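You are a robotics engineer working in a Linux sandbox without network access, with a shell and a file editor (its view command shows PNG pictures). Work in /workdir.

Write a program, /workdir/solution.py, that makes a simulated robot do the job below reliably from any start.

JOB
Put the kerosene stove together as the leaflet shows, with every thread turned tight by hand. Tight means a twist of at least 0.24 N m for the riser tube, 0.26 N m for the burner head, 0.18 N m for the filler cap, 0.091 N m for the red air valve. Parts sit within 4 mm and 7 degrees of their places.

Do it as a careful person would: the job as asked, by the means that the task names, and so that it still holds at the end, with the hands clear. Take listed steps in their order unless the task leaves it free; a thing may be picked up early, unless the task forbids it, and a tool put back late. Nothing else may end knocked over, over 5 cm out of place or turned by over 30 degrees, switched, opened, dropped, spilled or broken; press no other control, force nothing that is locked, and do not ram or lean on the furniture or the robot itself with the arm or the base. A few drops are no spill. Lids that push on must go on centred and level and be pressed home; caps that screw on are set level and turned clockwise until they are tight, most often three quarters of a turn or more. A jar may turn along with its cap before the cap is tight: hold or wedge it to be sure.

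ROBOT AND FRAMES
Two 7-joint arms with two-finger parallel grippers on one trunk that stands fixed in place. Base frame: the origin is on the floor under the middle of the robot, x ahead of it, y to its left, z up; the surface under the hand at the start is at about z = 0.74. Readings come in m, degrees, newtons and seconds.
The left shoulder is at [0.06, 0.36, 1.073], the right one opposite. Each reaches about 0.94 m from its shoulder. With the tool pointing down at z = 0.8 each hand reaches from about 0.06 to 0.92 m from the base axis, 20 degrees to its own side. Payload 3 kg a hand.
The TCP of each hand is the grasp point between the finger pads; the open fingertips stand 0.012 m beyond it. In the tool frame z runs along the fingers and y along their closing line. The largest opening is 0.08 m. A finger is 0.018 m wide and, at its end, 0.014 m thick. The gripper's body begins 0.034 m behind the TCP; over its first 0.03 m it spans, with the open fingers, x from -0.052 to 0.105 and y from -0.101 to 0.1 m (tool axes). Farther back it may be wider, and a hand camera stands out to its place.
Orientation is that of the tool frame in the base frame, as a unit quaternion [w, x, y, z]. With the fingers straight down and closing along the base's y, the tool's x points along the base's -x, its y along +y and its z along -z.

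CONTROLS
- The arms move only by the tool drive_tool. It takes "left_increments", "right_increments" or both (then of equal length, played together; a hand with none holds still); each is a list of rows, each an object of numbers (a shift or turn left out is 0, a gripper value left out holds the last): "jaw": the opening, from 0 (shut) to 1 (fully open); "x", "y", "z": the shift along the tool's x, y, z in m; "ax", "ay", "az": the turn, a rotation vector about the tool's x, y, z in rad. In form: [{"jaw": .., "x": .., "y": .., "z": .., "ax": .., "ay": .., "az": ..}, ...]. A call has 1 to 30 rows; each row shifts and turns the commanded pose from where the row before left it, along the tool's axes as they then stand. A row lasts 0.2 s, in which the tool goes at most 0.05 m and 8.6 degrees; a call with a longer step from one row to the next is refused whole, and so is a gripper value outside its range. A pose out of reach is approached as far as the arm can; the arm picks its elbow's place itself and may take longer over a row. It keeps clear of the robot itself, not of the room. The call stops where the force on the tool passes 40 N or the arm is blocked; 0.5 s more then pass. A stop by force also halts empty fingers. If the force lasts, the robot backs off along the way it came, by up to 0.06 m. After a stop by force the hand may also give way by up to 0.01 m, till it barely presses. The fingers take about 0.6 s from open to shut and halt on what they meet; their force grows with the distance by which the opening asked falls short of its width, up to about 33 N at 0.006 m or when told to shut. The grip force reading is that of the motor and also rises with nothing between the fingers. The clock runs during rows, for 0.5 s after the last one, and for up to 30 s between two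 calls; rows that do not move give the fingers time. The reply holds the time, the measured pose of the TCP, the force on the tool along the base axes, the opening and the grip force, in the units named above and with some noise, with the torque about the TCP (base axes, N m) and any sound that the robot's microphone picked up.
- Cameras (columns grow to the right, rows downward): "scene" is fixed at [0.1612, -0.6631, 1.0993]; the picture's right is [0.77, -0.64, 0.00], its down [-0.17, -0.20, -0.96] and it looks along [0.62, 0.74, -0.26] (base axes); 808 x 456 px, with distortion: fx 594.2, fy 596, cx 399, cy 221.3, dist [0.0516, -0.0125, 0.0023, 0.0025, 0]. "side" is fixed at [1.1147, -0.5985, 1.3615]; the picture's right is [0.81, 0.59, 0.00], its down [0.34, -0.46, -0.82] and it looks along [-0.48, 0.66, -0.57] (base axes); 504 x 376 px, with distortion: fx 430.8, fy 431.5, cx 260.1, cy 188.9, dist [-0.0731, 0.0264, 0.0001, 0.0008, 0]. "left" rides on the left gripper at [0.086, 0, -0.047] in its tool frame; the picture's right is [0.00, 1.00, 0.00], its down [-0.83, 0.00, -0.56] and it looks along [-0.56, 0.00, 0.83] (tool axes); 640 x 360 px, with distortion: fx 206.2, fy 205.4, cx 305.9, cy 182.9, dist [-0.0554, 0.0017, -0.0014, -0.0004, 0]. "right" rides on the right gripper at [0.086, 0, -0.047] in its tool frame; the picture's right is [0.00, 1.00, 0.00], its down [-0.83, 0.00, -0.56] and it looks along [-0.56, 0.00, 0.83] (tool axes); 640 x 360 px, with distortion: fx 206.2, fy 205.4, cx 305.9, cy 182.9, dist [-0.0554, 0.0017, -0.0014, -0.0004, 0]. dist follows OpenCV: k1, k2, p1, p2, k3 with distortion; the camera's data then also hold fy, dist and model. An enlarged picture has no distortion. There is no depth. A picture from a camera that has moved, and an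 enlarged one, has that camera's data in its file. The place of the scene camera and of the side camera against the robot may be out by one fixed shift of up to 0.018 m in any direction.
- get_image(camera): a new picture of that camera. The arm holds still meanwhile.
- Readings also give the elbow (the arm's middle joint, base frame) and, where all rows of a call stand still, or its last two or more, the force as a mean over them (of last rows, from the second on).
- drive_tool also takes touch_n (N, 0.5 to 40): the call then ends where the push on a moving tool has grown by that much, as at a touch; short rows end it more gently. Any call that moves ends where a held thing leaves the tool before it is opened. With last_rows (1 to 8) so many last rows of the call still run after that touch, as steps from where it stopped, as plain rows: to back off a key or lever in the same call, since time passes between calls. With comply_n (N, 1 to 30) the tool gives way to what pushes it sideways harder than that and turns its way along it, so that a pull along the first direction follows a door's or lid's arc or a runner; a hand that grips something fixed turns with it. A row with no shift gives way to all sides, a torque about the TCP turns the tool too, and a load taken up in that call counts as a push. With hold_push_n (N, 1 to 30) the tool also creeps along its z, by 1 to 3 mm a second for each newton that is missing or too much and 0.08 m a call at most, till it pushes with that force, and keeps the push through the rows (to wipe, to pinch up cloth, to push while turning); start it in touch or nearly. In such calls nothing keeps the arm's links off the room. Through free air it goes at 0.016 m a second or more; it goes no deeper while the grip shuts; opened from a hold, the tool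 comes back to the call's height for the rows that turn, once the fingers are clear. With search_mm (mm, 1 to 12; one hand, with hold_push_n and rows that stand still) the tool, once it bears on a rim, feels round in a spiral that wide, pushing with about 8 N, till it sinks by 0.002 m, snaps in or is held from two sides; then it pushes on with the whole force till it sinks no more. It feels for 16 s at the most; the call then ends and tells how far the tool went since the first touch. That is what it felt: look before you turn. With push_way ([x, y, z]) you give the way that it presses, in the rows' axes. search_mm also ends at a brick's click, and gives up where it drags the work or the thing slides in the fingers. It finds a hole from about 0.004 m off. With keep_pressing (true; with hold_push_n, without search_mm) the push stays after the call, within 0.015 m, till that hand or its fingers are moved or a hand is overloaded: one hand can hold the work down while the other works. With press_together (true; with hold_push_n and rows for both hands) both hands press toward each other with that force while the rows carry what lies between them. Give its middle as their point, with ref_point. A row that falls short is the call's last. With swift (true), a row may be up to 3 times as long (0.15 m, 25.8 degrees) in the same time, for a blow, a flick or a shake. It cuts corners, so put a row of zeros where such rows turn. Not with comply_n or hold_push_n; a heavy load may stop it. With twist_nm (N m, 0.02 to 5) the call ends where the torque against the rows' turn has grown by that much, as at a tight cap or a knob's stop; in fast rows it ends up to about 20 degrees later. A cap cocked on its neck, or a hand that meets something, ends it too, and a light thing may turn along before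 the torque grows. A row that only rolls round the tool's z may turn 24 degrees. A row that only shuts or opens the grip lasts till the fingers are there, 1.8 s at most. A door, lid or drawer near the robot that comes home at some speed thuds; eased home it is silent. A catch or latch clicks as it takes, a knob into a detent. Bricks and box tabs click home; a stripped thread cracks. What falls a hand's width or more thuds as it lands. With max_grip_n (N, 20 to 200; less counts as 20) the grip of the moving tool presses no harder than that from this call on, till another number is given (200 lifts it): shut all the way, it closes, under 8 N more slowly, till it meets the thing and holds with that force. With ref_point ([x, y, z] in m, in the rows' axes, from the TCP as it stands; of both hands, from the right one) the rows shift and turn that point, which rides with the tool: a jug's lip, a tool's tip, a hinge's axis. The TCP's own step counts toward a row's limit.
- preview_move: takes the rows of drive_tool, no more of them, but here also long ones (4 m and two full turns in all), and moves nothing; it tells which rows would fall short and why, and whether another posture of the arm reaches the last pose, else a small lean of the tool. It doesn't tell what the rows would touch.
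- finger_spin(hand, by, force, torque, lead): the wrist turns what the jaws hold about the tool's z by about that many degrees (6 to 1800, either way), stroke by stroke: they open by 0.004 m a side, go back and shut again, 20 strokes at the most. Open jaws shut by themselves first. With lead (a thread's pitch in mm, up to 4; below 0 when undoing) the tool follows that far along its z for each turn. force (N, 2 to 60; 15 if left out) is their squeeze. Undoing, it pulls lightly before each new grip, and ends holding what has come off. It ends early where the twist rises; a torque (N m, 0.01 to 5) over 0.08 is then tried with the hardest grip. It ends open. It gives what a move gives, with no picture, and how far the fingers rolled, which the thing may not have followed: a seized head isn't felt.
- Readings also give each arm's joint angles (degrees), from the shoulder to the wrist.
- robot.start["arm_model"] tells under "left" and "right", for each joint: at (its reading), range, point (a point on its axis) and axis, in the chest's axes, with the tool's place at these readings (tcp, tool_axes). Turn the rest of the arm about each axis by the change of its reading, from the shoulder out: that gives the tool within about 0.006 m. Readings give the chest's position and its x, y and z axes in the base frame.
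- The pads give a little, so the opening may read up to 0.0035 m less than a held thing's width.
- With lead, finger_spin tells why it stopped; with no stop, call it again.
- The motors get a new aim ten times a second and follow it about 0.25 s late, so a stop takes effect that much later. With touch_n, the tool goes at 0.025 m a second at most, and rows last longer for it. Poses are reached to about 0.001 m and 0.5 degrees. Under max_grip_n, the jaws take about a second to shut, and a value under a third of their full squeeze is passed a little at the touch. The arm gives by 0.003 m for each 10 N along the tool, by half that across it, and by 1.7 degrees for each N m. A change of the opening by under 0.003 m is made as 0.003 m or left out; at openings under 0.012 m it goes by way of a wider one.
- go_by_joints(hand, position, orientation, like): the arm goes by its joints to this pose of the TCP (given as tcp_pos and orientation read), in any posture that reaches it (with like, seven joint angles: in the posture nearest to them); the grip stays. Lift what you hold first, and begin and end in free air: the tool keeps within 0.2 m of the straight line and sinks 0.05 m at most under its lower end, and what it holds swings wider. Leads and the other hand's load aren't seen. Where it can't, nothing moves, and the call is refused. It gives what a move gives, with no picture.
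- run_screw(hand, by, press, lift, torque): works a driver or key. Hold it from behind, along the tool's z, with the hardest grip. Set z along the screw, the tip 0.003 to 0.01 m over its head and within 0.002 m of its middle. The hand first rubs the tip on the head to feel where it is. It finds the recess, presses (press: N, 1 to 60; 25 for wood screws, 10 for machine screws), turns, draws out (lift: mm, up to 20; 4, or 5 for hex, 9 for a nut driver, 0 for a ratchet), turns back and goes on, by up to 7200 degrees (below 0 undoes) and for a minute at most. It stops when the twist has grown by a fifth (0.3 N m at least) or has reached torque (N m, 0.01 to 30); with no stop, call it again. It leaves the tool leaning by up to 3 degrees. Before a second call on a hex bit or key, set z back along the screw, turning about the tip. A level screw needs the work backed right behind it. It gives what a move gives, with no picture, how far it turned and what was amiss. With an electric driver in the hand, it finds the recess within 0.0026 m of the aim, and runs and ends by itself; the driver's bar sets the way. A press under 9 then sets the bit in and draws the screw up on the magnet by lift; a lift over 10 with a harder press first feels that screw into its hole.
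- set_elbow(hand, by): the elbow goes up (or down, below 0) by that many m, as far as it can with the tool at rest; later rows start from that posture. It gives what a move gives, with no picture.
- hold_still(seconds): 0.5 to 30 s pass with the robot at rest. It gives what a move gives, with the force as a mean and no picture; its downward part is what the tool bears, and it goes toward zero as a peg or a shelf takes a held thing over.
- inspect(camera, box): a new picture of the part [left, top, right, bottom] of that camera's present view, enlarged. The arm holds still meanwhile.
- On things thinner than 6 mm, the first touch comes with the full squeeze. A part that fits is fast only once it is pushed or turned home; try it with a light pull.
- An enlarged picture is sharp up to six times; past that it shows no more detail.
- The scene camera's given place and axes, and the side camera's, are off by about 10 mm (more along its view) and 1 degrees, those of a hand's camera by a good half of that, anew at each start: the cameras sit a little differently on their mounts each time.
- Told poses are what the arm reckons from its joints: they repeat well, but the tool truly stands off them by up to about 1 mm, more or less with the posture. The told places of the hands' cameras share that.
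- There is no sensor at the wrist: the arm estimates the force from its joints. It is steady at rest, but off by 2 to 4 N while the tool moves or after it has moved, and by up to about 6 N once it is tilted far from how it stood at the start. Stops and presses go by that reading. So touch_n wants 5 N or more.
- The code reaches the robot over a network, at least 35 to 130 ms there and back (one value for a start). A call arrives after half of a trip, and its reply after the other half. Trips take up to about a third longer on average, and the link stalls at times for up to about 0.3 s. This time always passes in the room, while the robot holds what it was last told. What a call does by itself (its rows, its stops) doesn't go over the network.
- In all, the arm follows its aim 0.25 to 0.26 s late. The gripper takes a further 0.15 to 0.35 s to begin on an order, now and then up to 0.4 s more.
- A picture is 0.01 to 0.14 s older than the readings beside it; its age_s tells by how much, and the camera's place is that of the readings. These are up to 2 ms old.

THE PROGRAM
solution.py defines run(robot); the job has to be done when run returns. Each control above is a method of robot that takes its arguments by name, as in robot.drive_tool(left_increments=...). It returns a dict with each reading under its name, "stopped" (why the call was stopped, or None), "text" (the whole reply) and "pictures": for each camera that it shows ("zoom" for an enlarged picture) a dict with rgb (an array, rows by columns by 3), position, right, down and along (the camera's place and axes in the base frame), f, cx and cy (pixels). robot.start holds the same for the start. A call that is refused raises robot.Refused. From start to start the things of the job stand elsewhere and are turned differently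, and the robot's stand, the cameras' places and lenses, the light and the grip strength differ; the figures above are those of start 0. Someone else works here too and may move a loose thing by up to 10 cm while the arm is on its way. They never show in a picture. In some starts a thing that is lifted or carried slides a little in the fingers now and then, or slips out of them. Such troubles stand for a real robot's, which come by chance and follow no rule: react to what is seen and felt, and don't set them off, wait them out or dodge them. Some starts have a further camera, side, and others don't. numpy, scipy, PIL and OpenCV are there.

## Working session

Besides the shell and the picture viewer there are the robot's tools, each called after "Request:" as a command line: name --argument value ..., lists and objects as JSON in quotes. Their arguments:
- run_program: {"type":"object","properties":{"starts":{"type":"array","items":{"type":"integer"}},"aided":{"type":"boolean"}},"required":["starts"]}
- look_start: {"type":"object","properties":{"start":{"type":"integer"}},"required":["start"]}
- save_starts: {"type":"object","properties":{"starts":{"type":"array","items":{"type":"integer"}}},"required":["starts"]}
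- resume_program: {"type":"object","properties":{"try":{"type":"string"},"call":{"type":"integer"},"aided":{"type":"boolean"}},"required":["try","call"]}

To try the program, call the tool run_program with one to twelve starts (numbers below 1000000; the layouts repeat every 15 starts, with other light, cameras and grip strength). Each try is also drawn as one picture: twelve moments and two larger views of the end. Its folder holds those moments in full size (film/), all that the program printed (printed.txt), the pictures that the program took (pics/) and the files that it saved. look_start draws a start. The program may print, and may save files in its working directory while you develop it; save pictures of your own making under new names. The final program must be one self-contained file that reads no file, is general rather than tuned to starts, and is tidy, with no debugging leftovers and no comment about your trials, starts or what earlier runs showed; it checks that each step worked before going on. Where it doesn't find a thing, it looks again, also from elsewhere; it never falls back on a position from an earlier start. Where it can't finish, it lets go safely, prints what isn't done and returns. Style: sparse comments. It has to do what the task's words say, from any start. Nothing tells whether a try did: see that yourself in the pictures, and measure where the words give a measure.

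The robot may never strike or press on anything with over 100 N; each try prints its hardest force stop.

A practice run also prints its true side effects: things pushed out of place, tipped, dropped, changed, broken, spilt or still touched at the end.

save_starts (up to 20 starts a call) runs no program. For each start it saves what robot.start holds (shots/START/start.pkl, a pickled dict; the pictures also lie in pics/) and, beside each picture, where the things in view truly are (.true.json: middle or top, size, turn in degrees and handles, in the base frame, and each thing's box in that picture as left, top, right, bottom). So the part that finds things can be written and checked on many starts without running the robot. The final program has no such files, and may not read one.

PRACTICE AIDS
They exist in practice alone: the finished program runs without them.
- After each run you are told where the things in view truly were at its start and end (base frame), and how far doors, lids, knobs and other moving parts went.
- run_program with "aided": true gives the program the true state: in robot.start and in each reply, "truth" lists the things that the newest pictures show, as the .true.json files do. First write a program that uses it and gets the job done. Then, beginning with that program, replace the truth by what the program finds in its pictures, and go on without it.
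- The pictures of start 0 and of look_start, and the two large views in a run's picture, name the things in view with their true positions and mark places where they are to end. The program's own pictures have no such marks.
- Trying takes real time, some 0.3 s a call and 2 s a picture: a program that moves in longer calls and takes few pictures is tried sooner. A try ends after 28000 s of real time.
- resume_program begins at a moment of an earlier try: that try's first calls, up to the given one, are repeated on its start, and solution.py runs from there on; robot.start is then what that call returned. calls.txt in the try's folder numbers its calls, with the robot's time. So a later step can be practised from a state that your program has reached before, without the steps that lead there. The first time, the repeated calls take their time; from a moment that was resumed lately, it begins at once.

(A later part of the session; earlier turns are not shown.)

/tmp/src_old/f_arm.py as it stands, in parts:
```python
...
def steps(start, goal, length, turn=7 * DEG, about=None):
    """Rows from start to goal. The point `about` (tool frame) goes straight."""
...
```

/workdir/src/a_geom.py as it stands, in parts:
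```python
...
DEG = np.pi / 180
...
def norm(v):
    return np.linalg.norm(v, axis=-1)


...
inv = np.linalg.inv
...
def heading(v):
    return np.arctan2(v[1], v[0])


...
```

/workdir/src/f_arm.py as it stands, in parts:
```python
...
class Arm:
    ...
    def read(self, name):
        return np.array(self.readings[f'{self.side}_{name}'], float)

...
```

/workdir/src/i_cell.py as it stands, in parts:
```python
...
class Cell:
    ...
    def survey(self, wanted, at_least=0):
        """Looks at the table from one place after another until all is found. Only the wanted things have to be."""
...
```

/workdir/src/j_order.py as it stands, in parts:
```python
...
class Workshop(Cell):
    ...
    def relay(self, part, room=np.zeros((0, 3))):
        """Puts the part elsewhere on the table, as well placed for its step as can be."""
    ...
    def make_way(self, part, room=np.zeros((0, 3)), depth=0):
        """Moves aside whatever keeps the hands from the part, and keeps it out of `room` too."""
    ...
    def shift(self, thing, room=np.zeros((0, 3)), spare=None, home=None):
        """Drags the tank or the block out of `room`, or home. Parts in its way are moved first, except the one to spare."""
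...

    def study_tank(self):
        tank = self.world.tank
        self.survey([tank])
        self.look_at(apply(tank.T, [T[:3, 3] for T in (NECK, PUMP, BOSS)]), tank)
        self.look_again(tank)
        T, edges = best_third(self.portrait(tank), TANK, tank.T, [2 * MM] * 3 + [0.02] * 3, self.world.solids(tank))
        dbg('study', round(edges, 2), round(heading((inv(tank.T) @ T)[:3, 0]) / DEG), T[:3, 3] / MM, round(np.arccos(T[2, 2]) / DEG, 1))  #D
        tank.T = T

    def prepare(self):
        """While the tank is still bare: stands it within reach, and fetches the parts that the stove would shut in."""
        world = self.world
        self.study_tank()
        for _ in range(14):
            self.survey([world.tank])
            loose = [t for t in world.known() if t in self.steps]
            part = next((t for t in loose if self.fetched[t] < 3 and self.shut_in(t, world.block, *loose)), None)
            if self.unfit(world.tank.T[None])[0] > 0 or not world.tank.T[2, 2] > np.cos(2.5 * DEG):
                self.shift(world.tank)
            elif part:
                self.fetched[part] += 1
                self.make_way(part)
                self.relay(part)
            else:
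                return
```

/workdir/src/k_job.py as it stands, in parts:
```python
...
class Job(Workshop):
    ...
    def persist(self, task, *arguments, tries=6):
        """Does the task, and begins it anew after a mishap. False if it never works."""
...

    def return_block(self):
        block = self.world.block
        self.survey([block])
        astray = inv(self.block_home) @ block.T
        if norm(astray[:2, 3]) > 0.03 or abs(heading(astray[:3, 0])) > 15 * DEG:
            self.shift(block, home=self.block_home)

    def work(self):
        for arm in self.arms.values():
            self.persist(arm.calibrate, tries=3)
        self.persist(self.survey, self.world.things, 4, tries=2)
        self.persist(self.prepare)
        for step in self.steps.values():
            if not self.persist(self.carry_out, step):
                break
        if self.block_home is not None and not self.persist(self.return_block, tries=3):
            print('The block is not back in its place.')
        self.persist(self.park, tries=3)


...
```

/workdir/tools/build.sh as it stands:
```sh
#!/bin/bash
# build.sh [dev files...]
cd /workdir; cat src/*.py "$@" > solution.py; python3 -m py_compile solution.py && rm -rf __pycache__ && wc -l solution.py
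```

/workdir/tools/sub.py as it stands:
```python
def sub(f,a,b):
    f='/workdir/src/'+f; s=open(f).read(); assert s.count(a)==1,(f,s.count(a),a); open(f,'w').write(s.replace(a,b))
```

```bash
cd /workdir && cat src/g_world.py src/f_arm.py
```

```text
# ---------------------------------------------------------------- what is on the table

LIKELY, SURE = 1.15, 1.45  # how well a picture has to match a thing


class Thing:
    """`grips`: the stretches of its axis where the pads may hold it, as (from, to, width) in mm and, for a thing
    that is not round, the turn of the grip in degrees and its x and y."""

    def __init__(self, name, model, *grips, topples=True):
        self.name, self.model, self.grips = name, model, grips
        self.rests = sorted(model.rests, key=lambda T: -T[2, 2]) if topples else [EYE]
        self.local = None  # its pose in the room or, where it has one, on its base
        self.base = None
        self.certainty = 0.0
        self.failures = collections.Counter()  # by hand and kind of grasp

    @property
    def T(self):
        if self.base is None:
            return self.local
        return None if self.base.T is None else self.base.T @ self.local

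    @T.setter
    def T(self, T):
        self.local = T if self.base is None else inv(self.base.T) @ T

    @property
    def fitted(self):
        return self.base is not None and self.base.model is TANK

    def attach(self, base):
        T, self.base = self.T, base
        self.T = T

    def doubts(self, arm, grasps):
        return np.array([0.6 * self.failures[arm.side, g.kind] for g in grasps])

    def rolled(self, poses):
        """The valve rolls on its hub until a wing dips to the table. Its pose is kept as if the wings were level."""
        rolls = (0, -8, 8, -16, 16) if self.model is VALVE else (0,)
        return [T @ spin(a * DEG) for T in poses for a in rolls]

    def at_rest(self, T):
        """The pose with the roll taken out that a lying thing may have about its axis."""
        if abs(T[2, 2]) > 0.5:
            return T
        return T @ spin(wrap(heading(T[2, :2]) - np.pi / 2, np.pi))

    @property
    def middle(self):
        return apply(self.T, self.model.centre)

    @property
    def upright(self):
        return self.T[2, 2] > np.cos(12 * DEG)


class World:
    def __init__(self):
        self.tank = Thing('tank', TANK, *((78.8, 88.8, 28, a, 0, 0) for a in range(0, 180, 15)), topples=False)
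        self.strainer = Thing('strainer', STRAINER, (14, 23, 21))
        self.filler_cap = Thing('filler cap', FILLER_CAP, (0, 22.5, 32.7))
        self.valve = Thing('air valve', VALVE, (0, 9, 11.6, 0, 0, 0), (8.8, 13, 27.7, 90, 0, 0))
        self.valve.rests = self.valve.rests[:3:2]  # it doesn't stay on the edge of a wing
        self.plunger = Thing('plunger', PLUNGER, (52.2, 61.8, 18.9), (32, 40.1, 24))
        self.riser = Thing('riser tube', RISER, (0.7, 26.2, 25.8))
        self.cup = Thing('spirit cup', SPIRIT_CUP, (0, 12, 50.2))
        self.burner = Thing('burner head', BURNER, (33, 42.5, 47.1), (30, 33, 58.2), (44, 48.5, 31))
        self.inner_cap = Thing('inner flame cap', INNER_CAP, (0, 13.6, 21))
        self.outer_cap = Thing('outer flame cap', OUTER_CAP, (0, 25.4, 39.4))
        self.guard = Thing('wind guard', WIND_GUARD, (0, 33.3, 57.4))
        self.guard.rests = self.guard.rests[:2]  # it looks the same upside down
        self.legs = [Thing(f'leg {k + 1}', LEG, (70, 146, 9.2)) for k in range(3)]
        self.ring = Thing('pan ring', PAN_RING, *((0, 9.6, 18.8, a, 0, 69.1) for a in range(30, 390, 60)))
        self.block = Thing('block', BLOCK, *((6, 26.5, 60, 0, x, 0) for x in (35, 60, 85, 110)), topples=False)
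        self.leaflet = Thing('leaflet', LEAFLET, topples=False)
        self.things = [self.leaflet, self.block, self.tank, self.strainer, self.filler_cap, self.valve, self.plunger, self.riser,
                       self.cup, self.burner, self.inner_cap, self.outer_cap, self.guard, *self.legs, self.ring]
        for leg, slot in zip(self.legs, SLOTS):
            leg.base, leg.local = self.block, slot
        self.top = np.zeros((0, 2))  # outline of the table's top, as far as it has been seen
        self.leaflet_views, self.leaflet_votes = [], 0.0

    def known(self, *skip):
        return [t for t in self.things if t.T is not None and t not in skip]

    def missing(self):
        return [t for t in self.things if t.local is None]

    def doubtful(self):
        return [t for t in self.things[1:] if t.local is None or not t.base and t.certainty < SURE]

    def solids(self, *skip):
        return [(t.model, t.T) for t in self.known(*skip)]

    def cloud(self, *skip):
        return np.concatenate([np.zeros((0, 3))] + [apply(T, model.cloud) for model, T in self.solids(*skip)])

    def stove(self, *skip):
        """The tank and the parts on it as one model."""
        parts = [t for t in self.things if t.fitted and t not in skip]
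        return Model(*TANK.solids, *(s.moved(t.local) for t in parts for s in t.model.solids), folds=1) if parts else TANK

    def group(self, *things):
        """The things with all that stands on them."""
        return [t for t in self.things if t in things or t.base in things]

    def inset(self, points):
        """How far the points are inside the table's edges."""
        planes = ConvexHull(self.top).equations
        return -(np.asarray(points)[..., :2] @ planes[:, :2].T + planes[:, 2]).max(-1)

    def forget(self, thing):
        thing.base = thing.local = None

    def table_in(self, view):
        """Masks of a whole picture: the bare table, and all within its outline."""
        table = view.likeness('table') > 0.25
        _, labels, stats, _ = cv2.connectedComponentsWithStats(cv2.erode(np.uint8(table), np.ones((3, 3), np.uint8)))
        sure = np.isin(labels, 1 + np.flatnonzero(stats[1:, cv2.CC_STAT_AREA] > 2500))
        if not sure.any():
            return table, sure
        rim = cv2.convexHull(np.int32(np.argwhere(sure)[:, ::-1]))[:, 0]
        seen = view.on_level(rim, TABLE)[:, :2]
        self.top = np.r_[self.top, seen[norm(seen - view.eye[:2]) < 0.7]]
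        return table, cv2.fillConvexPoly(np.zeros(table.shape, np.uint8), rim, 1) > 0

    def find_leaflet(self, view):
        """Adds the picture to the evidence for where the leaflet leans: paper on the board, table at its foot."""
        table, area = self.table_in(view)
        free = ~grown(covered(view, view.blinds), 3)
        paper = (view.likeness('paper') * area - 1.5 * table) * free
        board = np.array([(s * 0.19, y, s * 0.265) for s in (0.02, 0.06, 0.12, 0.2, 0.3, 0.45) for y in np.linspace(-0.2, 0.2, 11)])
        foot = board[:11] * EY - 0.008 * EX
        places, yaws = grid([0.12, 0.4, 0], 0.01) + [1.0, 0, TABLE], np.arange(-33, 34, 3) * DEG
        self.leaflet_views.append(view)
        self.leaflet_votes += np.array([lookup(view, paper, apply(spin(a), board) + places[:, None]).sum(1)
                                        + 2 * lookup(view, table * free, apply(spin(a), foot) + places[:, None]).sum(1) for a in yaws])
        a, p = np.unravel_index(self.leaflet_votes.argmax(), self.leaflet_votes.shape)
        if self.leaflet_votes[a, p] > 28:
            slack = [0.01, 0.01, 1e-4, 1e-4, 1e-4, 0.04]
            self.leaflet.T = refine(self.leaflet_views, LEAFLET, pose(places[p]) @ spin(yaws[a]), slack, widths=(4, 3, 2, 1.3))[0]
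        dbg('leaflet', self.leaflet_votes[a, p], places[p], yaws[a] / DEG, self.leaflet.T is not None and (self.leaflet.T[:3, 3] / MM, heading(self.leaflet.T[:3, 0]) / DEG))  #D

    def find_legs(self, view):
        """Looks for missing legs in their holes in the block."""
        for leg, slot in zip(self.legs, SLOTS):
            if leg.local is None and self.block.T is not None and norm(self.block.middle - view.eye) < 0.45:
                edges = locate([view], LEG, [self.block.T @ slot], [3 * MM, 3 * MM, 0], [2 * MM] * 3 + [0.03] * 3, self.solids())[1]
                dbg('slot', leg.name, round(edges, 2))  #D
                if edges > 0.3:
                    leg.base, leg.local = self.block, slot

    def blobs(self, view):
        """Patches of a whole picture that are neither table nor a known thing, largest first."""
        table, area = self.table_in(view)
        strange = area & ~table & ~grown(covered(view, self.solids() + view.blinds, 2), 4)
        count, labels = cv2.connectedComponents(cv2.morphologyEx(np.uint8(strange), cv2.MORPH_OPEN, np.ones((3, 3), np.uint8)))
        out = []
        for k in range(1, count):
            points = view.on_level(np.argwhere(labels == k)[:, ::-1], TABLE + 0.01)
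            middle = np.median(points, 0)
            size = len(points) * view.pixel_size(middle) ** 2
            if size > 70 * MM ** 2 and norm(middle - view.eye) < 0.62:
                out.append((size, points))
        return [points for _, points in sorted(out, key=lambda b: -b[0])]

    def recognise(self, view, blob, things):
        """Which of the things the blob is: a list of (certainty, thing, pose), best first."""
        others = self.solids()
        known = covered(view, others + view.blinds, 4) > 0
        near = np.zeros(known.shape, np.uint8)
        for pixel in np.round(view.project(blob[::len(blob) // 3000 + 1])).astype(int):
            cv2.circle(near, tuple(map(int, pixel)), int(5 * MM / view.pixel_size(blob.mean(0))) + 2, 1, -1)
        odd = (1 - view.likeness('table')) * near * ~known
        gains = {p: view.likeness(p) * odd for p in PAINTS}
        total = max(odd.sum(), 1.0)
        models = {thing: self.stove() if thing is self.tank else thing.model for thing in things}
        rough = [(*self.match_colours(view, blob, model, rest, gains, known), thing, model) for thing, model in models.items()
                 if max(gains[s.paint].sum() for s in model.solids) > 0.15 * total for rest in thing.rests]
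        rough.sort(key=lambda r: -r[0])
        out = []
        for gain, guesses, thing, model in rough[:6]:
            if gain > max(0.45 * rough[0][0], 0):
                reach, tilt = max(4 * MM, 0.07 * model.radius), (0.05 if thing is self.tank else 0.015)
                slack = [reach, reach, 1.5 * MM, tilt, tilt, 0.15]
                T, edges = locate([view], model, thing.rolled(guesses), [reach, reach, 0], slack, others)
                if thing is self.tank:
                    T, edges = best_third(view, model, T, slack, others)
                share, colours = colour_fit(view, model, T, others)
                points, _, area = sample(view, model, T)
                explains = min(lookup(view, odd, points).sum() * area / total, 1.0)
                if edges > 0.25 and colours > 0.4 and share > 0.45:
                    out.append((edges + 0.5 * colours + 0.7 * explains + 0.06 * (T[2, 2] > 0.9), thing, thing.at_rest(T)))
        return sorted(out, key=lambda r: -r[0])

    @staticmethod
    def match_colours(view, blob, model, rest, gains, known):
        """Slides the model over the blob at all turns. Returns the best gain and the poses that come near it."""
        period = 2 * np.pi if abs(rest[2, 2]) < 0.99 else 2 * np.pi / model.folds if model.folds else 0
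        rest = shifted(rest, -apply(rest, model.centre) * [1, 1, 0])
        spread = view.on_level(view.project(blob), TABLE + apply(rest, model.centre)[2])
        low, high = np.percentile(spread, [1, 99], axis=0)
        step = max(model.radius / 3.5, norm(high - low) / 25)
        found = []
        for yaw in np.arange(0, period, 12 * DEG) if period else [0.0]:
            T = pose([*(low + high)[:2] / 2, TABLE]) @ spin(yaw) @ rest
            points, paints, area = sample(view, model, T, 120)
            best, gain = np.zeros(3), 0.0
            for shifts in grid([*((high - low)[:2] / 2 + step), 0], step), grid([step, step, 0], step / 3.01):
                moved = points + (best + shifts)[:, None]
                scores = sum(lookup(view, gains[p], moved[:, paints == p]).sum(1) for p in set(paints))
                scores = area * (scores - 0.35 * (~lookup(view, known, moved, True)).sum(1))
                best, gain = best + shifts[scores.argmax()], scores.max()
            found.append((gain, shifted(T, best)))
        best = max(gain for gain, _ in found)
        finer = np.arange(-5, 6, 2) * DEG if model.radius > 0.06 and period else [0.0]
        return best, [turned(T, EZ * a, apply(T, model.centre)) for gain, T in found if gain >= best - 0.2 * abs(best) for a in finer]

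    def learn(self, view, blob):
        """Names the blob if it can. A better match takes a name over from a worse one."""
        loose = [t for t in self.things[1:] if not t.base and (t.T is None or t not in (self.tank, self.block, *self.legs))]
        for certainty, thing, T in self.recognise(view, blob, loose)[:1]:
            if certainty > (LIKELY if thing.T is None else thing.certainty):
                thing.T, thing.certainty = T, certainty
                return thing
        return None


# ---------------------------------------------------------------- driving one arm

FULL_OPENING = 0.08


class Mishap(Exception):
    """A step did not go as planned and has to be thought out again."""


def rows_to(start, goal, length, turn=7 * DEG, about=np.zeros(3)):
    """Rows from start to goal. The point `about` (tool frame) goes straight."""
    w = rotvec(start[:3, :3].T @ goal[:3, :3])
    count = int(max((norm(apply(goal - start, about)) + norm(np.cross(w, about))) / length, norm(w) / turn)) + 1
    path = between(start, goal, count, about)
    return [dict(zip(('x', 'y', 'z', 'ax', 'ay', 'az'), map(float, [*(inv(p) @ q)[:3, 3], *w / count])))
            for p, q in zip(path, path[1:])]


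def pause(count):
    return [{'x': 0.0}] * count


class Arm:
    def __init__(self, robot, readings, side):
        self.robot, self.readings, self.side = robot, readings, side
        chest = pose(readings['chest position'], np.array(readings['chest axes']).T)
        self.chain = Chain(readings['arm_model'][side], chest)
        self.lens = readings['pictures'][side]
        self.mount, self.still = MOUNT, False
        self.table_tone = np.array([4.6, -0.29, -0.03])
        self.offset = np.zeros(3)  # from the told place of the tool to the one that its pictures give

    def call(self, control, **arguments):
        try:
            reply = getattr(self.robot, control)(**arguments)
        except self.robot.Refused as refusal:
            raise Mishap(f'{control} was refused: {refusal}') from None
        self.readings.update(reply)
        self.still = control in ('get_image', 'inspect')
        return reply

    def read(self, name):
        return np.array(self.readings[f'{self.side}_{name}'], float)

    @property
    def T(self):
        return pose(self.read('tcp_pos') + self.offset, Rotation.from_quat(np.roll(self.read('orientation'), -1)).as_matrix())

    @property
    def q(self):
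        return self.read('joint angles') * DEG

    @property
    def opening(self):
        return float(self.read('opening'))

    def drive(self, rows, **options):
        """Plays the rows; returns why they were stopped, if they were."""
        for k in range(0, len(rows), 30):
            stopped = self.call('drive_tool', **{f'{self.side}_increments': rows[k:k + 30]}, **options)['stopped']
            if stopped:
                return stopped
        return None

    def move(self, goal, length=0.03, turn=7 * DEG, about=np.zeros(3), wait=0, **options):
        return self.drive(rows_to(self.T, goal, length, turn, about) + pause(wait), **options)

    def rest(self):
        if not self.still:
            self.drive(pause(3))

    def settle(self, goal, tolerance=0.3 * MM, about=np.zeros(3)):
        """Corrects the pose until the point `about` is where it should be."""
        for _ in range(4):
            if norm(apply(self.T, about) - apply(goal, about)) < tolerance and norm(rotvec(self.T[:3, :3].T @ goal[:3, :3])) < DEG:
                break
            self.move(goal, 0.01, about=about, wait=2)

    def go(self, goal, q):
        quaternion = np.roll(Rotation.from_matrix(goal[:3, :3]).as_quat(), 1)
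        try:
            return self.call('go_by_joints', hand=self.side, position=(goal[:3, 3] - self.offset).tolist(),
                             orientation=quaternion.tolist(), like=(q / DEG).tolist())['stopped']
        except Mishap as refusal:
            dbg('REFUSED', refusal)  #D
            way = self.chain.forward(np.linspace(self.q, q, 5))[0]
            return self.drive([row for a, b in zip(way, way[1:]) for row in rows_to(a, b, 0.03)])

    def jaw(self, opening, **options):
        self.drive([{'jaw': float(np.clip(opening / FULL_OPENING, 0, 1))}], **options)

    def picture(self, points=None, margin=0.0):
        """The whole view, or the part of it round the points."""
        if points is None:
            return self.view(self.call('get_image', camera=self.side)['pictures'][self.side])
        whole = View(self.lens, self.mount)
        whole.T = self.T @ self.mount
        pixels = np.clip(whole.project(points), 0, whole.size)
        span = np.ptp(pixels, axis=0) + 2 * margin / whole.pixel_size(np.mean(points, 0))
        size = whole.size * np.clip((span / whole.size).max(), 1 / 6, 1)
        corner = np.clip((pixels.min(0) + pixels.max(0) - size) / 2, 0, whole.size - size)
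        box = [*map(float, corner), *map(float, corner + size)]
        return self.view(self.call('inspect', camera=self.side, box=box)['pictures']['zoom'])

    def view(self, picture):
        view = View(picture, self.mount)
        self.offset = view.tool[:3, 3] - self.read('tcp_pos')
        view.blinds = [(hand_in_view(round(self.opening, 4)), view.tool)]
        if 'dist' in picture and np.any(picture['dist']):
            teal = (view.tones[..., 1] < -0.16) & (np.abs(view.tones[..., 2] + 0.03) < 0.15)
            if teal.mean() > 0.08:
                self.table_tone = np.median(view.tones[teal], 0)
        view.table_tone = self.table_tone
        return view

    def calibrate(self):
        """Finds how the camera sits on the hand, from pictures of the fingers."""
        self.mount = MOUNT
        for opening, reach, sides in ((0.04, 12 * MM, [0]), (FULL_OPENING, 2 * MM, [-1, 1])):
            self.jaw(opening)
            self.drive(pause(2))
            model = fingers(opening)
            views = [self.picture(apply(self.T, model.cloud[model.cloud[:, 1] * s >= 0]), reach + 2 * MM) for s in sides]
            for view in views:
                view.T, view.blinds = self.mount, []
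            F, quality = locate(views, model, [EYE], np.array([1, 1, 2]) * reach, [reach] * 3 + [1.2 * DEG] * 3,
                                axes=MOUNT[:3, :3], tries=5)
            self.mount = inv(F) @ self.mount
        dbg('calibrated', self.side, round(quality, 2), (self.mount - MOUNT)[:3, 3] / MM, rotvec(self.mount[:3, :3] @ MOUNT[:3, :3].T) / DEG)  #D
        if quality < 0.3:
            self.move(turned(shifted(self.T, EZ * 0.03), EZ * 25 * DEG, self.T[:3, 3]))
            raise Mishap(f'the {self.side} fingers are not to be made out')
```

```bash
cd /workdir && cat src/h_plan.py; cat dev/t_job.py dev/offline.py tools/par.sh
```

```text
# ---------------------------------------------------------------- choosing grasps and ways

TURNS = np.arange(24) * 15 * DEG
PAD_MIDDLE, PAD_HALF = 3.2 * MM, 7.8 * MM
STAND_OFF = 0.07
BERTHS = np.array([1, 2.5, 4.5, 9, 16, 26]) * MM
HAND = ((slice(0, 6), 4 * MM, 0), (slice(6, 11), 10 * MM, 2), (slice(11, 13), 14 * MM, 3))  # boxes, spacing of points, berth
MARGINS = np.concatenate([[BERTHS[berth]] * (boxes.stop - boxes.start) for boxes, _, berth in HAND])

Grasp = collections.namedtuple('Grasp', 'cost G width pitch kind')
Transfer = collections.namedtuple('Transfer', 'cost arm grasp source goal pick place', defaults=[None] * 6)
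NO_TRANSFER = Transfer(np.inf)


def ajar(width):
    return min(width + 12 * MM, FULL_OPENING)


def backing(T):
    """The way in which the open hand comes to a pose and leaves it."""
    return unit(EZ - T[..., :3, 2])


def over_table(tools, opening):
    """How far the hand is above the table, beyond its margins."""
    boxes, up = hand_boxes(opening), tools[..., 2, :3]
    lowest = up @ boxes.mean(2).T - np.abs(up) @ np.ptp(boxes, axis=2).T / 2
    return tools[..., 2, 3] - TABLE + (lowest - MARGINS).min(-1)


@functools.lru_cache(32)
def hand_points(opening):
    return [np.concatenate([block('grey', *box).cloud(step) for box in hand_boxes(opening)[boxes] / MM]) for boxes, step, _ in HAND]


class Relief:
    """Height maps of the table with what is on it, widened by each of the berths."""
    CELL, CORNER, SHAPE = 2 * MM, (0.3, -0.9), (500, 900)

    def __init__(self, cloud):
        heights = np.full(self.SHAPE, TABLE, np.float32)
        np.maximum.at(heights.reshape(-1), self.cells(*cloud.T[:2]), cloud[:, 2].astype(np.float32))
        heights = cv2.morphologyEx(heights, cv2.MORPH_CLOSE, np.ones((7, 7), np.uint8))
        self.maps = [cv2.dilate(heights, disc(round(b / self.CELL))).ravel() + np.float32(b) for b in BERTHS]

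    def cells(self, x, y):
        i, j = (np.clip(((v - c) / self.CELL).astype(np.int32), 0, n - 1) for v, c, n in zip((x, y), self.CORNER, self.SHAPE))
        return i * self.SHAPE[1] + j

    def gaps(self, poses, points, berths):
        """For each berth and pose, the least height of the points over the map."""
        x, y, z = np.float32(poses[:, :3]).transpose(1, 0, 2) @ np.float32(np.c_[points, np.ones(len(points))].T)
        cells = self.cells(x, y)
        return np.array([(z - self.maps[b][cells]).min(1) for b in berths])

    def hand_gap(self, tools, opening, berth=0):
        return np.min([self.gaps(tools, points, [max(least, berth)])[0]
                       for points, (*_, least) in zip(hand_points(round(opening, 3)), HAND)], 0)

    def crowding(self, tools, opening):
        """A cost for how near the hand is to things; infinite where it touches."""
        cost = np.zeros(len(tools))
        for points, (*_, least) in zip(hand_points(round(opening, 3)), HAND):
            gaps = self.gaps(tools, points, range(least, least + 3))
            cost += np.where(gaps[0] < 0, np.inf, [0.3, 0.12] @ np.clip(-gaps[1:] / (3 * MM), 0, 1))
        return cost

    def forearm_gap(self, points):
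        return (points[..., 2] - self.maps[4][self.cells(points[..., 0], points[..., 1])]).min(-1)


@functools.lru_cache(None)
def grasps(model, grips):
    """Ways to hold a thing, best first. G is the tool's pose in the thing's frame."""
    out = []
    for rank, (low, high, width, *place) in enumerate(grips):
        frame = spin(place[0] * DEG) @ pose([place[1] * MM, place[2] * MM, 0]) if place else EYE
        cloud = apply(inv(frame), model.cloud)
        boxes = hand_boxes(width * MM + 1.6 * MM) + np.r_[[0.5 * MM] * 6, MARGINS[6:]][:, None, None] * [-1, 1]
        line = np.linspace(low, high, int(high - low) * 2) * MM
        most = {TANK: 10, BLOCK: 30, PAN_RING: 40}.get(model, 180)
        for pitch, e, h in itertools.product(np.arange(-most, most + 1, 10) * DEG, np.array([0, 3, -3, 5, -5, 7, -7, 8.6, -8.6]) * MM,
                                             np.arange(high + 8, max(low - 4, high - 32), -1.5) * MM):
            if e and not 25 * DEG < abs(pitch) < 155 * DEG:
                continue
            G = pose([e, 0, h], aimed(0, pitch))
            reach = np.abs((line[:, None] * EZ - G[:3, 3]) @ G[:3, :3]).max(1)
            length = (reach < PAD_HALF).sum() * 0.5
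            G = G @ lift(-PAD_MIDDLE)
            if length < min(4, 0.7 * (high - low)):
                continue
            x, y, z = apply(inv(G), cloud).T
            if not any(((x > x0) & (x < x1) & (y > y0) & (y < y1) & (z > z0) & (z < z1)).any() for (x0, x1), (y0, y1), (z0, z1) in boxes):
                by_wings = model is VALVE and rank  # only upright fingers get down to the wings of the lying valve
                lean = 2.5 * abs(abs(pitch) - 85 * DEG) + (pitch > 0) if by_wings else abs(pitch)
                _, aside, ahead = apply(inv(G @ MOUNT), -0.04 * EZ)
                unseen = abs(aside) > 0.88 * ahead or model is LEG and pitch < -50 * DEG  # the seat, by the hand's camera
                cost = (4 / length + 0.5 * (reach.min() / PAD_HALF) ** 2 + lean + 25 * abs(e) + 0.3 * rank * (not place)
                        + 3 * abs(h - high * MM) + 3 * unseen)
                out += [Grasp(cost, frame @ spin(a) @ G, width * MM, pitch, (rank, a, pitch)) for a in (0, np.pi)[:1 + bool(place)]]
    return sorted(out, key=lambda g: g.cost)


class Site:
    """Poses of a thing, to be taken from or put at. `way`: the direction in which it leaves them;
    `lean`: how far the hand may lean there."""

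    def __init__(self, poses, relief, way=EZ, costs=0.0, lean=63 * DEG):
        self.poses, self.relief, self.way, self.lean = np.array(poses), relief, way, lean
        self.costs = costs + np.zeros(len(poses))
        self.rated = {}

    def off_table(self, some):
        """For each grasp and pose, whether the hand points down and clears the table."""
        tools, widths = self.poses @ np.array([g.G for g in some])[:, None], np.array([g.width for g in some])
        out = tools[..., 2, 2] < -np.cos(self.lean)
        for width in set(widths):
            out[widths == width] &= over_table(tools[widths == width], ajar(width)) > 0.7 * MM
        return out

    def rate(self, arm, some):
        """For each grasp and pose, the cost of the arm's holding the thing there, and its posture."""
        new = [g for g in some if (arm, id(g)) not in self.rated]
        if new:
            tools = self.poses @ np.array([g.G for g in new])[:, None]
            costs = np.where(self.off_table(new) & arm.chain.may_reach(tools), self.costs, np.inf)
            for g, T, cost in zip(new, tools, costs):
                k = np.flatnonzero(np.isfinite(cost))
                cost[k] += self.relief.crowding(T[k], ajar(g.width))
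                for ways in (backing(T), np.tile(self.way, (len(T), 1)))[:1 + (self.way[2] < 0.99)]:
                    for back in (0.025, STAND_OFF):
                        k = np.flatnonzero(np.isfinite(cost))
                        cost[k[self.relief.hand_gap(shifted(T[k], back * ways[k]), ajar(g.width)) < 0]] = np.inf
            q, free = np.zeros((*costs.shape, 7)), np.isfinite(costs)
            if free.any():
                q[free], ok = arm.chain.solve(tools[free])
                ok &= arm.chain.follow(shifted(tools[free], 0.04 * self.way), q[free], 8)[1]
                ok &= self.relief.forearm_gap(arm.chain.forearm(q[free])) > 0
                costs[free] += np.where(ok, 0.5 * arm.chain.strain(q[free]), np.inf)
            self.rated.update({(arm, id(g)): rating for g, rating in zip(new, zip(costs, q))})
        return [np.array(column) for column in zip(*(self.rated[arm, id(g)] for g in some))]


def spun(thing, T):
    """The poses in which a thing looks just as it does in T."""
    if thing.model.folds:
        return [T]
    return [T @ spin(heading(T[2, :2]) * (abs(T[2, 2]) < 0.95) + a) for a in TURNS]


def shortlist(thing, *sites):
    """Of each kind of grasp that clears the table at the sites, the best one and the shallowest one."""
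    kinds, some = collections.defaultdict(list), grasps(thing.model, thing.grips)
    for site in sites:
        some = list(itertools.compress(some, site.off_table(some).any(1))) if some else []
    for g in some:
        kinds[g.kind].append(g)
    depth = lambda g: g.G[:3, 3] @ g.G[:3, 2] + 4 * MM * g.cost
    return list({id(g): g for kind in kinds.values() for g in (kind[0], min(kind, key=depth))}.values())


def transfers(arms, thing, source, goal=None):
    """For each of the source's poses, the cheapest way to take the thing from there to the goal; NO_TRANSFER if none."""
    best, listed = [NO_TRANSFER] * len(source.poses), shortlist(thing, source, goal or source)
    for arm in arms if listed else ():
        some = list(itertools.compress(listed, np.isfinite(source.rate(arm, listed)[0]).any(1)))
        if some:
            (picks, q_pick), (places, q_place) = source.rate(arm, some), (goal or source).rate(arm, some)
            costs = picks + ([g.cost for g in some] + places.min(1) + thing.doubts(arm, some))[:, None]
            for i, k in enumerate(costs.argmin(0)):
                j = places[k].argmin()
                if costs[k, i] < best[i].cost:
                    best[i] = Transfer(costs[k, i], arm, some[k], source.poses[i], (goal or source).poses[j], q_pick[k, i], q_place[k, j])
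    return best


def cheapest(options):
    """The option of the least cost, or None."""
    return min((o for o in options if o and np.isfinite(o.cost)), key=lambda o: o.cost, default=None)


def room_for(transfer):
    """Points that the hand and the forearm pass in taking a thing."""
    T = transfer.source @ transfer.grasp.G
    points = np.concatenate([apply(T, np.concatenate(hand_points(ajar(transfer.grasp.width)))),
                             transfer.arm.chain.forearm(transfer.pick[None])[0]])
    return underside(np.concatenate([points + backing(T) * back for back in (0, 0.025, STAND_OFF)]))


def underside(points):
    points = points[points[:, 2].argsort()]
    return points[np.unique(np.round(points[:, :2] / (7 * MM)), axis=0, return_index=True)[1]]


def resting(thing, rest, spot, tilt=0.0):
    """Poses in which the thing stands at the spot, or from which it drops into that rest; in pairs that look alike."""
    poses = [rot(EX * tilt) @ rest[:3, :3] @ rot(EZ * (a + (not thing.model.folds) * np.pi / 2)) for a in (0, np.pi)]
    poses = [pose(-R @ thing.model.centre * [1, 1, 0] - EZ * (thing.model.cloud @ R[2]).min(), R) for R in poses]
    return [pose(spot) @ spin(a) @ T for a in TURNS for T in poses]


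def way_gaps(arm, a, b, relief, load, berth):
    """The least gap at each point of the way from posture a to b. `load`: points of what the hand holds."""
    count = int(np.abs((b - a) * [1, 1, 1, 1, 0.5, 0.5, 0.25]).max() / (0.6 * DEG)) + 2
    q = np.linspace(a, b, count)
    tools = arm.chain.forward(q)[0]
    return np.min([relief.hand_gap(tools, arm.opening, berth), relief.gaps(tools, load, [berth])[0],
                   relief.forearm_gap(arm.chain.forearm(q))], 0)


def raised(arm, q, level, relief, load):
    """A posture about over q at that level, with a free way between them; q itself if there is none."""
    T = arm.chain.forward(q[None])[0][0]
    inward = unit((arm.chain.shoulder - T[:3, 3]) * [1, 1, 0])
    asides = [inward * d for d in (0, 0.02, 0.05, 0.09)] + [bearing(a) * 0.04 for a in TURNS[::3]]
    goals = np.array([shifted(T, EZ * (level - T[2, 3]) + aside) for aside in asides])
    found, ok = arm.chain.follow(goals, np.tile(q, (len(goals), 1)))
    for top in found[ok]:
        gaps = way_gaps(arm, q, top, relief, load, 0)
        if gaps.min() > min(gaps[0] - 2 * MM, 0):
            return top
    return q


def route(arm, q, relief, load):
    """Postures that lead to q: up, across and down, no higher than need be."""
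    level = arm.chain.forward(np.array([arm.q, q]))[0][:, 2, 3].max()
    for berth, rise in itertools.product((4, 2), (0, 0.025, 0.05, 0.08, 0.12, 0.17, 0.23, 0.3)):
        a, b = (raised(arm, end, level + rise, relief, load) for end in (arm.q, q))
        if way_gaps(arm, a, b, relief, load, berth).min() > 0:
            return [a, b, q]
    raise Mishap('there is no free way for the arm')
exec(open('/workdir/dev/offline.py').read())
LOG=[]
def dbg(*a,**k):
    if a[0] in('make way','shift','MISHAP'): LOG.append(' '.join(str(x.round().astype(int).tolist() if isinstance(x,np.ndarray) else x) for x in a).replace("'",''))
print=lambda *a,_p=print,**k: _p(*a,**k) if k else None
def goto(self,q):
    arm=self.arm; load=apply(self.grip,self.held.model.cloud) if self.held else np.zeros((1,3))
    route(arm,q,Relief(self.world.cloud(self.held)),load); put(arm,q)
def put(arm,q):
    T=arm.chain.forward(q[None])[0][0]; r=arm.readings
    r[f'{arm.side}_joint angles']=q/DEG; r[f'{arm.side}_tcp_pos']=T[:3,3]; r[f'{arm.side}_orientation']=np.roll(Rotation.from_matrix(T[:3,:3]).as_quat(),1)
def amove(arm,goal,*a,**k):
    q,ok=arm.chain.follow(goal[None],arm.q[None]); put(arm,q[0])
Arm.move=amove; Arm.calibrate=lambda a:True
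def jaw(arm,o): arm.readings[f'{arm.side}_opening']=o
Arm.jaw=jaw
def take(self,thing,tr):
    self.use(tr.arm); thing.T=tr.source; g=tr.source@tr.grasp.G
    self.reach(shifted(g,backing(g)*STAND_OFF),tr.pick); put(tr.arm,tr.pick); tr.arm.jaw(tr.grasp.width)
    thing.attach(None); self.held,self.grasp,self.width,self.grip=thing,tr.grasp,tr.grasp.width,inv(tr.grasp.G); self.last=tr
def release(self,T):
    self.arm.move(T@inv(self.grip)); self.held.T=T; self.held=None; self.arm.jaw(ajar(self.width)); self.arm.move(shifted(self.arm.T,backing(self.arm.T)*STAND_OFF))
def set_down(self,goal,near):
    t=self.held; self.reach(shifted(goal@inv(self.grip),EZ*.03),near); release(self,goal)
    rest=min(t.rests,key=lambda T:abs(np.arccos(T[2,2])-np.arccos(np.clip(t.T[2,2],-1,1))))
    up=unit(t.T[2,:3]*[1,1,0] if abs(rest[2,2])<.99 else EX)*norm(rest[2,:2])+EZ*rest[2,2]
    T=turned(t.T,swing(t.T[:3,:3]@up,EZ),t.T[:3,3]); t.T=pose([*T[:2,3],TABLE+rest[2,3]],T[:3,:3])
    LOG.append(f'relay {t.name} {self.arm.side[0]}{self.last.cost:.1f} to {goal[:2,3].round(2)} tilt {np.arccos(np.clip(goal[2,2],-1,1))/DEG:.0f}')
def drag(self,thing,tr): self.take(thing,tr); release(self,tr.goal)
def place(self,step):
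    tr=self.fetch(step); self.reach(tr.goal@lift(step.depth+.03)@inv(self.grip),tr.place); release(self,tr.goal@lift(-step.travel)); step.part.attach(self.world.tank)
    if tr.cost>1.5 or step.part.name=="air valve": LOG.append(f'({step.part.name} {tr.cost:.1f}/{tr.grasp.pitch/DEG:.0f})')
def tighten(self,step):
    p,s=self.plan_strokes(step); self.use(p.arm); self.reach(shifted(p.source@p.grasp.G,EZ*.045),p.pick)
    if s<3: LOG.append(f'({step.part.name} stroke {s/DEG:.0f})')
Cell.travel=goto; Cell.take=take; Cell.set_down=set_down; Cell.drag=drag; Job.place=place; Job.tighten=tighten; Cell.survey=lambda *a:None; Workshop.study_tank=lambda s:None; Job.check_fit=lambda *a:None; World.forget=lambda *a:None
_p=Job.persist; Job.persist=lambda s,*a,tries=0:_p(s,*a,tries=2)
if __name__=='__main__':
  for n in map(int,sys.argv[1:]):
    job=make_job(n%15,n//15); t0=time.time(); LOG.clear()
    if n%15==6: job.world.tank.T=turned(job.world.tank.T,-EY*5*DEG,np.array([.551,0,.754]))
    job.work()
    print(n,'OK' if len(job.finished)==len(job.steps) else 'FAILED',round(time.time()-t0),'; '.join(LOG),flush=True)
exec(open('/workdir/tools/lib.py').read())
import time
NAMES={'stove tank':'tank','fuel strainer':'strainer','pump plunger':'plunger','copper spirit cup':'cup','inner flame cap':'inner_cap','outer flame cap':'outer_cap','wind guard':'guard','pan ring':'ring','filler cap':'filler_cap','red air valve':'valve','riser tube':'riser','burner head':'burner'}
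def truth(s):
    out={}
    for f in glob.glob(f'/workdir/shots/{s}/pics/*.true.json'):
        for t in json.load(open(f))['things']: out[(t['name'],tuple(t['centre']))]=t
    return list(out.values())
class FakeRobot:
    def __init__(s,n): s.start=pickle.load(open(f'/workdir/shots/{n}/start.pkl','rb'))
def make_job(n,seed=0):
    rng=np.random.default_rng(seed*100+n)
    job=Job(FakeRobot(n)); w=job.world; tr=truth(n)
    for t in tr:
        if t['name'] in NAMES:
            th=getattr(w,NAMES[t['name']]); m=th.model
            rest=min(th.rests,key=lambda T:abs(np.arccos(np.clip(T[2,2],-1,1))/DEG-t['tilt']))
            T=spin(t['yaw']*DEG if t['tilt']<20 else rng.uniform(0,6.28))@rest
            th.T=shifted(T,(np.array(t['centre'])-apply(T,(m.low+m.high)/2))*[1,1,0]+EZ*TABLE)
    legs=[t for t in tr if t['name']=='stove leg']; a=legs[0]['yaw']*DEG
    p=np.mean([t['centre'] for t in legs],0)
    if len(legs)<3: print('legs missing',n)
    w.block.T=pose([*(p+bearing(a)*0.055)[:2],TABLE])@spin(a)
    for l,s in zip(w.legs,SLOTS): l.T=w.block.T@s
    w.leaflet.T=pose([0.975,0.05,TABLE])
    w.top=np.array([(0.551,-.65),(0.551,.65),(1.25,.65),(1.25,-.65)])
    for t in w.things:
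        if t.T is None: print('missing',n,t.name)
    return job
def from_ck(path,n=0):
    g=dict(globals()); exec(open('/workdir/dev/probe.py').read().split('def load(')[1].split('def resume')[0].join(['def load(','']),g); g['CALLS']=[0]
    return g['load'](None.__class__ and type('R',(),dict(start={}))(),path)
#!/bin/bash
# par.sh script args...: runs the script on two cores, half of the arguments each
export OMP_NUM_THREADS=1 OPENBLAS_NUM_THREADS=1; s=$1; shift; A=(); B=(); i=0
for x in "$@"; do if ((i++%2)); then B+=($x); else A+=($x); fi; done
timeout ${TMO:-550} python3 $s "${A[@]}" > /tmp/a.txt 2>&1 & timeout ${TMO:-550} python3 $s "${B[@]}" > /tmp/b.txt 2>&1; wait; cat /tmp/a.txt /tmp/b.txt
```

```bash
cd /workdir && TMO=560 tools/par.sh dev/t_job.py 12 1 4 10
```

```text
12 OK 75 make way burner head [block]; shift block [819, -393] [849, -243] -35 []; relay burner head r2.8 to [0.72 0.08] tilt 0; make way inner flame cap [tank, plunger]; relay plunger r1.1 to [ 0.72 -0.48] tilt 0; shift tank [654, -160] [654, -235] -35 [riser tube]; relay riser tube r2.9 to [ 0.6 -0.6] tilt 0; relay inner flame cap r2.2 to [ 0.62 -0.08] tilt 0; relay air valve l4.3 to [ 0.62 -0.  ] tilt 90; (air valve 1.8/-90); MISHAP the block cannot be moved aside; MISHAP the block cannot be moved aside
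4 OK 36 make way burner head [tank]; shift tank [670, 106] [670, 121] -15 []; relay burner head l3.3 to [0.78 0.32] tilt 0; relay air valve l5.4 to [0.7  0.46] tilt 90; (air valve 1.8/-90); relay riser tube l3.1 to [ 0.68 -0.16] tilt 10
1 OK 61 relay filler cap l2.1 to [0.63 0.2 ] tilt 0; make way spirit cup [tank]; shift tank [674, -19] [659, 101] 0 [strainer, filler cap]; relay strainer l1.2 to [0.63 0.28] tilt 0; relay filler cap l0.7 to [0.68 0.42] tilt 0; relay spirit cup r1.8 to [ 0.63 -0.14] tilt 0; make way air valve [tank]; shift tank [659, 101] [629, 11] -15 []; relay air valve l3.7 to [0.76 0.17] tilt 90; (air valve 1.8/-90); (riser tube 2.0/40); make way burner head [block]; shift block [810, -314] [810, -359] 0 []; shift block [810, -359] [810, -314] 0 []
10 OK 24 (air valve 2.1/-90); relay plunger r1.5 to [ 0.64 -0.1 ] tilt 0; relay riser tube l3.8 to [ 0.65 -0.11] tilt 90; make way inner flame cap [block]; shift block [820, -195] [760, -300] 0 []; (inner flame cap 1.5/-30); shift block [760, -300] [820, -195] 0 []
```

```bash
cd /workdir && python3 - <<'E'
exec(open('tools/sub.py').read())
sub('k_job.py','''    def return_block(self):
        block = self.world.block
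        self.survey([block])
        astray = inv(self.block_home) @ block.T
        if norm(astray[:2, 3]) > 0.03 or abs(heading(astray[:3, 0])) > 15 * DEG:
            self.shift(block, home=self.block_home)

''','')
sub('k_job.py','''        for step in self.steps.values():
            if not self.persist(self.carry_out, step):
                break
        if self.block_home is not None and not self.persist(self.return_block, tries=3):
''','''        for step in self.steps.values():
            self.persist(self.return_block, tries=1)
            if not self.persist(self.carry_out, step):
                break
        if not self.persist(self.return_block, tries=3):
''')
sub('j_order.py','''    def study_tank(self):''','''    def return_block(self):
        block = self.world.block
        if self.block_home is not None:
            self.survey([block])
            astray = inv(self.block_home) @ block.T
            if norm(astray[:2, 3]) > 0.03 or abs(heading(astray[:3, 0])) > 15 * DEG:
                self.shift(block, home=self.block_home)

    def study_tank(self):''')
sub('j_order.py','''                self.make_way(part)
                self.relay(part)
            else:
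                return''','''                self.make_way(part)
                self.relay(part)
                self.return_block()
            else:
                return''')
E
TMO=570 tools/par.sh dev/t_job.py $(seq 0 14)
```

```text
0 OK 37 relay riser tube r8.6 to [ 0.65 -0.53] tilt 90; (air valve 2.0/-90); make way plunger [block]; shift block [822, -273] [807, -378] 0 []; shift block [807, -378] [822, -273] 0 []; (riser tube 1.7/50)
2 OK 26 relay air valve l4.3 to [0.77 0.28] tilt 90; (air valve 1.8/-90); relay riser tube l3.7 to [0.63 0.26] tilt 10
4 OK 40 make way burner head [tank]; shift tank [670, 106] [670, 121] -15 []; relay burner head l3.3 to [0.78 0.32] tilt 0; relay air valve l5.4 to [0.7  0.46] tilt 90; (air valve 1.8/-90); relay riser tube l3.1 to [ 0.68 -0.16] tilt 10
6 OK 23 shift tank [617, 32] [662, 2] 0 []; (air valve 2.1/-80); (riser tube 1.8/60); (inner flame cap 1.6/-40)
8 OK 27 shift tank [800, 68] [710, 83] -35 []; relay inner flame cap l3.0 to [0.66 0.32] tilt 0; (air valve 2.1/-80); relay riser tube l3.9 to [0.65 0.59] tilt 90; (burner head 2.6/40)
10 OK 26 (air valve 2.1/-90); relay plunger r1.5 to [ 0.64 -0.1 ] tilt 0; relay riser tube l3.8 to [ 0.65 -0.11] tilt 90; make way inner flame cap [block]; shift block [820, -195] [760, -300] 0 []; (inner flame cap 1.5/-30); shift block [760, -300] [820, -195] 0 []
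12 OK 56 make way burner head [block]; shift block [819, -393] [849, -243] -35 []; relay burner head r2.8 to [0.72 0.08] tilt 0; shift block [849, -243] [819, -393] 35 []; make way inner flame cap [plunger]; relay plunger r1.1 to [ 0.7  -0.48] tilt 0; relay inner flame cap r2.5 to [0.62 0.14] tilt 0; relay air valve l4.5 to [0.78 0.37] tilt 90; (air valve 2.1/-80); (riser tube 1.9/-70); (riser tube stroke 135)
14 OK 16 (air valve 2.7/-80); relay riser tube r3.4 to [ 0.72 -0.35] tilt 90; (burner head 1.7/-40)
1 OK 66 relay filler cap l2.1 to [0.63 0.2 ] tilt 0; make way spirit cup [tank]; shift tank [674, -19] [659, 101] 0 [strainer, filler cap]; relay strainer l1.2 to [0.63 0.28] tilt 0; relay filler cap l0.7 to [0.68 0.42] tilt 0; relay spirit cup r1.8 to [ 0.63 -0.14] tilt 0; make way air valve [tank]; shift tank [659, 101] [629, 11] -15 []; relay air valve l3.7 to [0.76 0.17] tilt 90; (air valve 1.8/-90); (riser tube 2.0/40); make way burner head [block]; shift block [810, -314] [810, -359] 0 []; shift block [810, -359] [810, -314] 0 []
3 OK 28 shift tank [814, 177] [784, 177] -35 []; (air valve 3.3/90); (plunger 1.8/-30); relay riser tube r3.2 to [ 0.62 -0.2 ] tilt 90; make way burner head [block]; shift block [820, -195] [700, -300] 15 []; (burner head 1.8/-40); shift block [700, -300] [820, -195] -15 []
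5 OK 28 relay filler cap l2.2 to [0.76 0.18] tilt 0; relay outer flame cap r2.2 to [0.63 0.18] tilt 0; (air valve 2.2/-90); (riser tube 2.2/-60)
7 OK 33 make way riser tube [tank]; shift tank [750, 183] [780, 153] 35 []; relay riser tube r3.1 to [ 0.63 -0.09] tilt 10; make way burner head [block]; shift block [820, -95] [820, -20] -35 []; relay burner head r3.6 to [ 0.78 -0.33] tilt 0; shift block [820, -20] [820, -95] 35 []; (air valve 1.9/-90); (spirit cup 1.5/-30)
9 OK 24 relay burner head l3.6 to [ 0.64 -0.1 ] tilt 0; relay air valve l5.3 to [0.69 0.38] tilt 90; (air valve 1.8/-90); (plunger 1.6/-50); (riser tube 1.8/-70)
11 OK 18 (air valve 2.0/-90); (riser tube 2.0/40); make way inner flame cap [block]; shift block [830, -359] [815, -404] 35 []; shift block [815, -404] [830, -359] -35 []; make way outer flame cap [block]; shift block [830, -359] [815, -479] 15 []; shift block [815, -479] [830, -359] -15 []
13 OK 23 shift tank [729, 22] [729, 7] -15 []; relay plunger r2.6 to [ 0.66 -0.42] tilt 0; (air valve 1.9/-80); (riser tube 1.9/-70); (inner flame cap 1.7/-30); make way outer flame cap [block]; shift block [820, -295] [790, -445] 0 []; shift block [790, -445] [820, -295] 0 []
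```

```bash
cd /workdir && cp -r src bak/src_028 && tools/build.sh dev/rec.py dev/probe.py && cat dev/rec.py dev/probe.py && cat tools/log.sh
```

```text
2204 solution.py


# dev: log and overlays
import pickle, time, os, re
np.set_printoptions(precision=2,suppress=True,linewidth=200,legacy='1.25')
CALLS=[0]; CLOCK=[0]; T0=time.time(); NV=[0]
_call=Arm.call
def _count(self,control,**k):
    r=_call(self,control,**k); CALLS[0]+=1; CLOCK[0]=r.get('clock',CLOCK[0]); return r
Arm.call=_count
def dbg(*a,view=None):
    tag=''
    if view:
        v,things,others=view; NV[0]+=1; tag=f'[v{NV[0]}]'; os.makedirs('v',exist_ok=True)
        im=(255*(v.rgb[:,:,::-1]/255.)**0.75).astype('uint8')
        for m,T in things:
            for u,w in outline(v,m,T,others,7)[1]: cv2.circle(im,(int(round(u*4)),int(round(w*4))),4,(255,0,255),-1,cv2.LINE_AA,2)
        cv2.imwrite(f'v/{NV[0]}.jpg',im)
        with open(f'v/{NV[0]}.pkl','wb') as f: pickle.dump(dict(rgb=v.rgb,T=v.T,tool=v.tool,f=v.f,c=v.c,dist=v.dist,tone=v.table_tone,things=[T for m,T in things],others=[(MODELNAME(m),T) for m,T in others],name=MODELNAME(things[0][0]),opening=OPEN[0]),f)
    with open('log.txt','a') as f: print(re.sub(r' +',' ',' '.join(map(str,(f'#{CALLS[0]} {CLOCK[0]:.0f}s/{time.time()-T0:.0f}',*a,tag)))).replace('[ ','[').replace('array',''),file=f)
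MODELNAME=lambda m: next((k for k,v in globals().items() if v is m),None)
OPEN=[0]
_view=Arm.view
def _rec(self,p): OPEN[0]=self.opening; return _view(self,p)
Arm.view=_rec


def _probe(self, *a):
    pass
Job.probe = _probe
_drive=Arm.call
def _stops(self,control,**k):
    r=_drive(self,control,**k); s=r.get('stopped')
    extra=[l for l in r['text'].split('\n') if re.search('sound|crack|thud|click|heard',l,re.I)]
    if extra or s and not re.search('torque grew|force on the tool changed',s): dbg('STOP',control,s,*extra)
    return r
Arm.call=_stops
def save(job,tag):
    w=job.world; os.makedirs('ck',exist_ok=True)
    st=dict(tag=tag,things=[(t.local,t.base and t.base.name,t.certainty) for t in w.things],top=w.top,tight=[t.name for t in job.finished],home=job.block_home,arm=job.arm.side,out=[a.side for a in job.out],
            arms={s:(a.mount,a.table_tone,a.offset,a.lens) for s,a in job.arms.items()},readings={k:v for k,v in job.arm.readings.items() if k not in('pictures','truth')},calls=CALLS[0])
    pickle.dump(st,open(f'ck/{CALLS[0]}.pkl','wb')); dbg('CHECKPOINT',tag)
_p = Job.persist
def _persist(s,task,*a,tries=0):
    if not s.held: save(s,task.__name__+' '+(a[0].part.name if a and isinstance(a[0],Step) else ''))
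    return _p(s,task,*a,tries=min(tries or 9,TRIES))
TRIES=4
Job.persist=_persist
_t=Job.tighten
def _tighten(s,step): save(s,'tighten '+step.part.name); return _t(s,step)
Job.tighten=_tighten
def load(robot,path):
    st=pickle.load(open(path,'rb')); CALLS[0]=st['calls']
    real=robot.start
    class Proxy:
        start=dict(st['readings'],pictures={s:v[3] for s,v in st['arms'].items()})
        def __getattr__(self,k): return getattr(robot,k)
    job=Job(Proxy()); w=job.world; by={t.name:t for t in w.things}
    for t,(local,base,c) in zip(w.things,st['things']): t.local,t.base,t.certainty=local,by.get(base),c
    w.top=st['top']; w.leaflet_views=[None]*4; job.finished={by[n] for n in st['tight']}; job.block_home=st['home']
    job.arm=job.arms[st['arm']]; job.out={job.arms[s] for s in st['out']}
    for s,(m,tone,off,_) in st['arms'].items(): a=job.arms[s]; a.mount,a.table_tone,a.offset=m,tone,off
    return job
def resume(robot,path,last=None):
    job=load(robot,path)
    for step in job.steps.values():
        if step.part not in job.finished and not job.persist(job.carry_out,step) or step.part.name==last: break
    else:
        if job.block_home is not None: job.persist(job.return_block)
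        job.persist(job.park)
    print([s.part.name for s in job.steps.values() if s.part not in job.finished])
#!/bin/bash
# log.sh run pattern
grep -E "$2" runs/$1/log.txt | sed -E 's/stopped in row [0-9]+ \((left|right) hand\): the (torque|force).*/STOP/; s/\/[0-9]+ / /; s/ \[v([0-9]+)\]/ v\1/; s/ [0-9]+s / /' | cut -c1-${3:-150}
```

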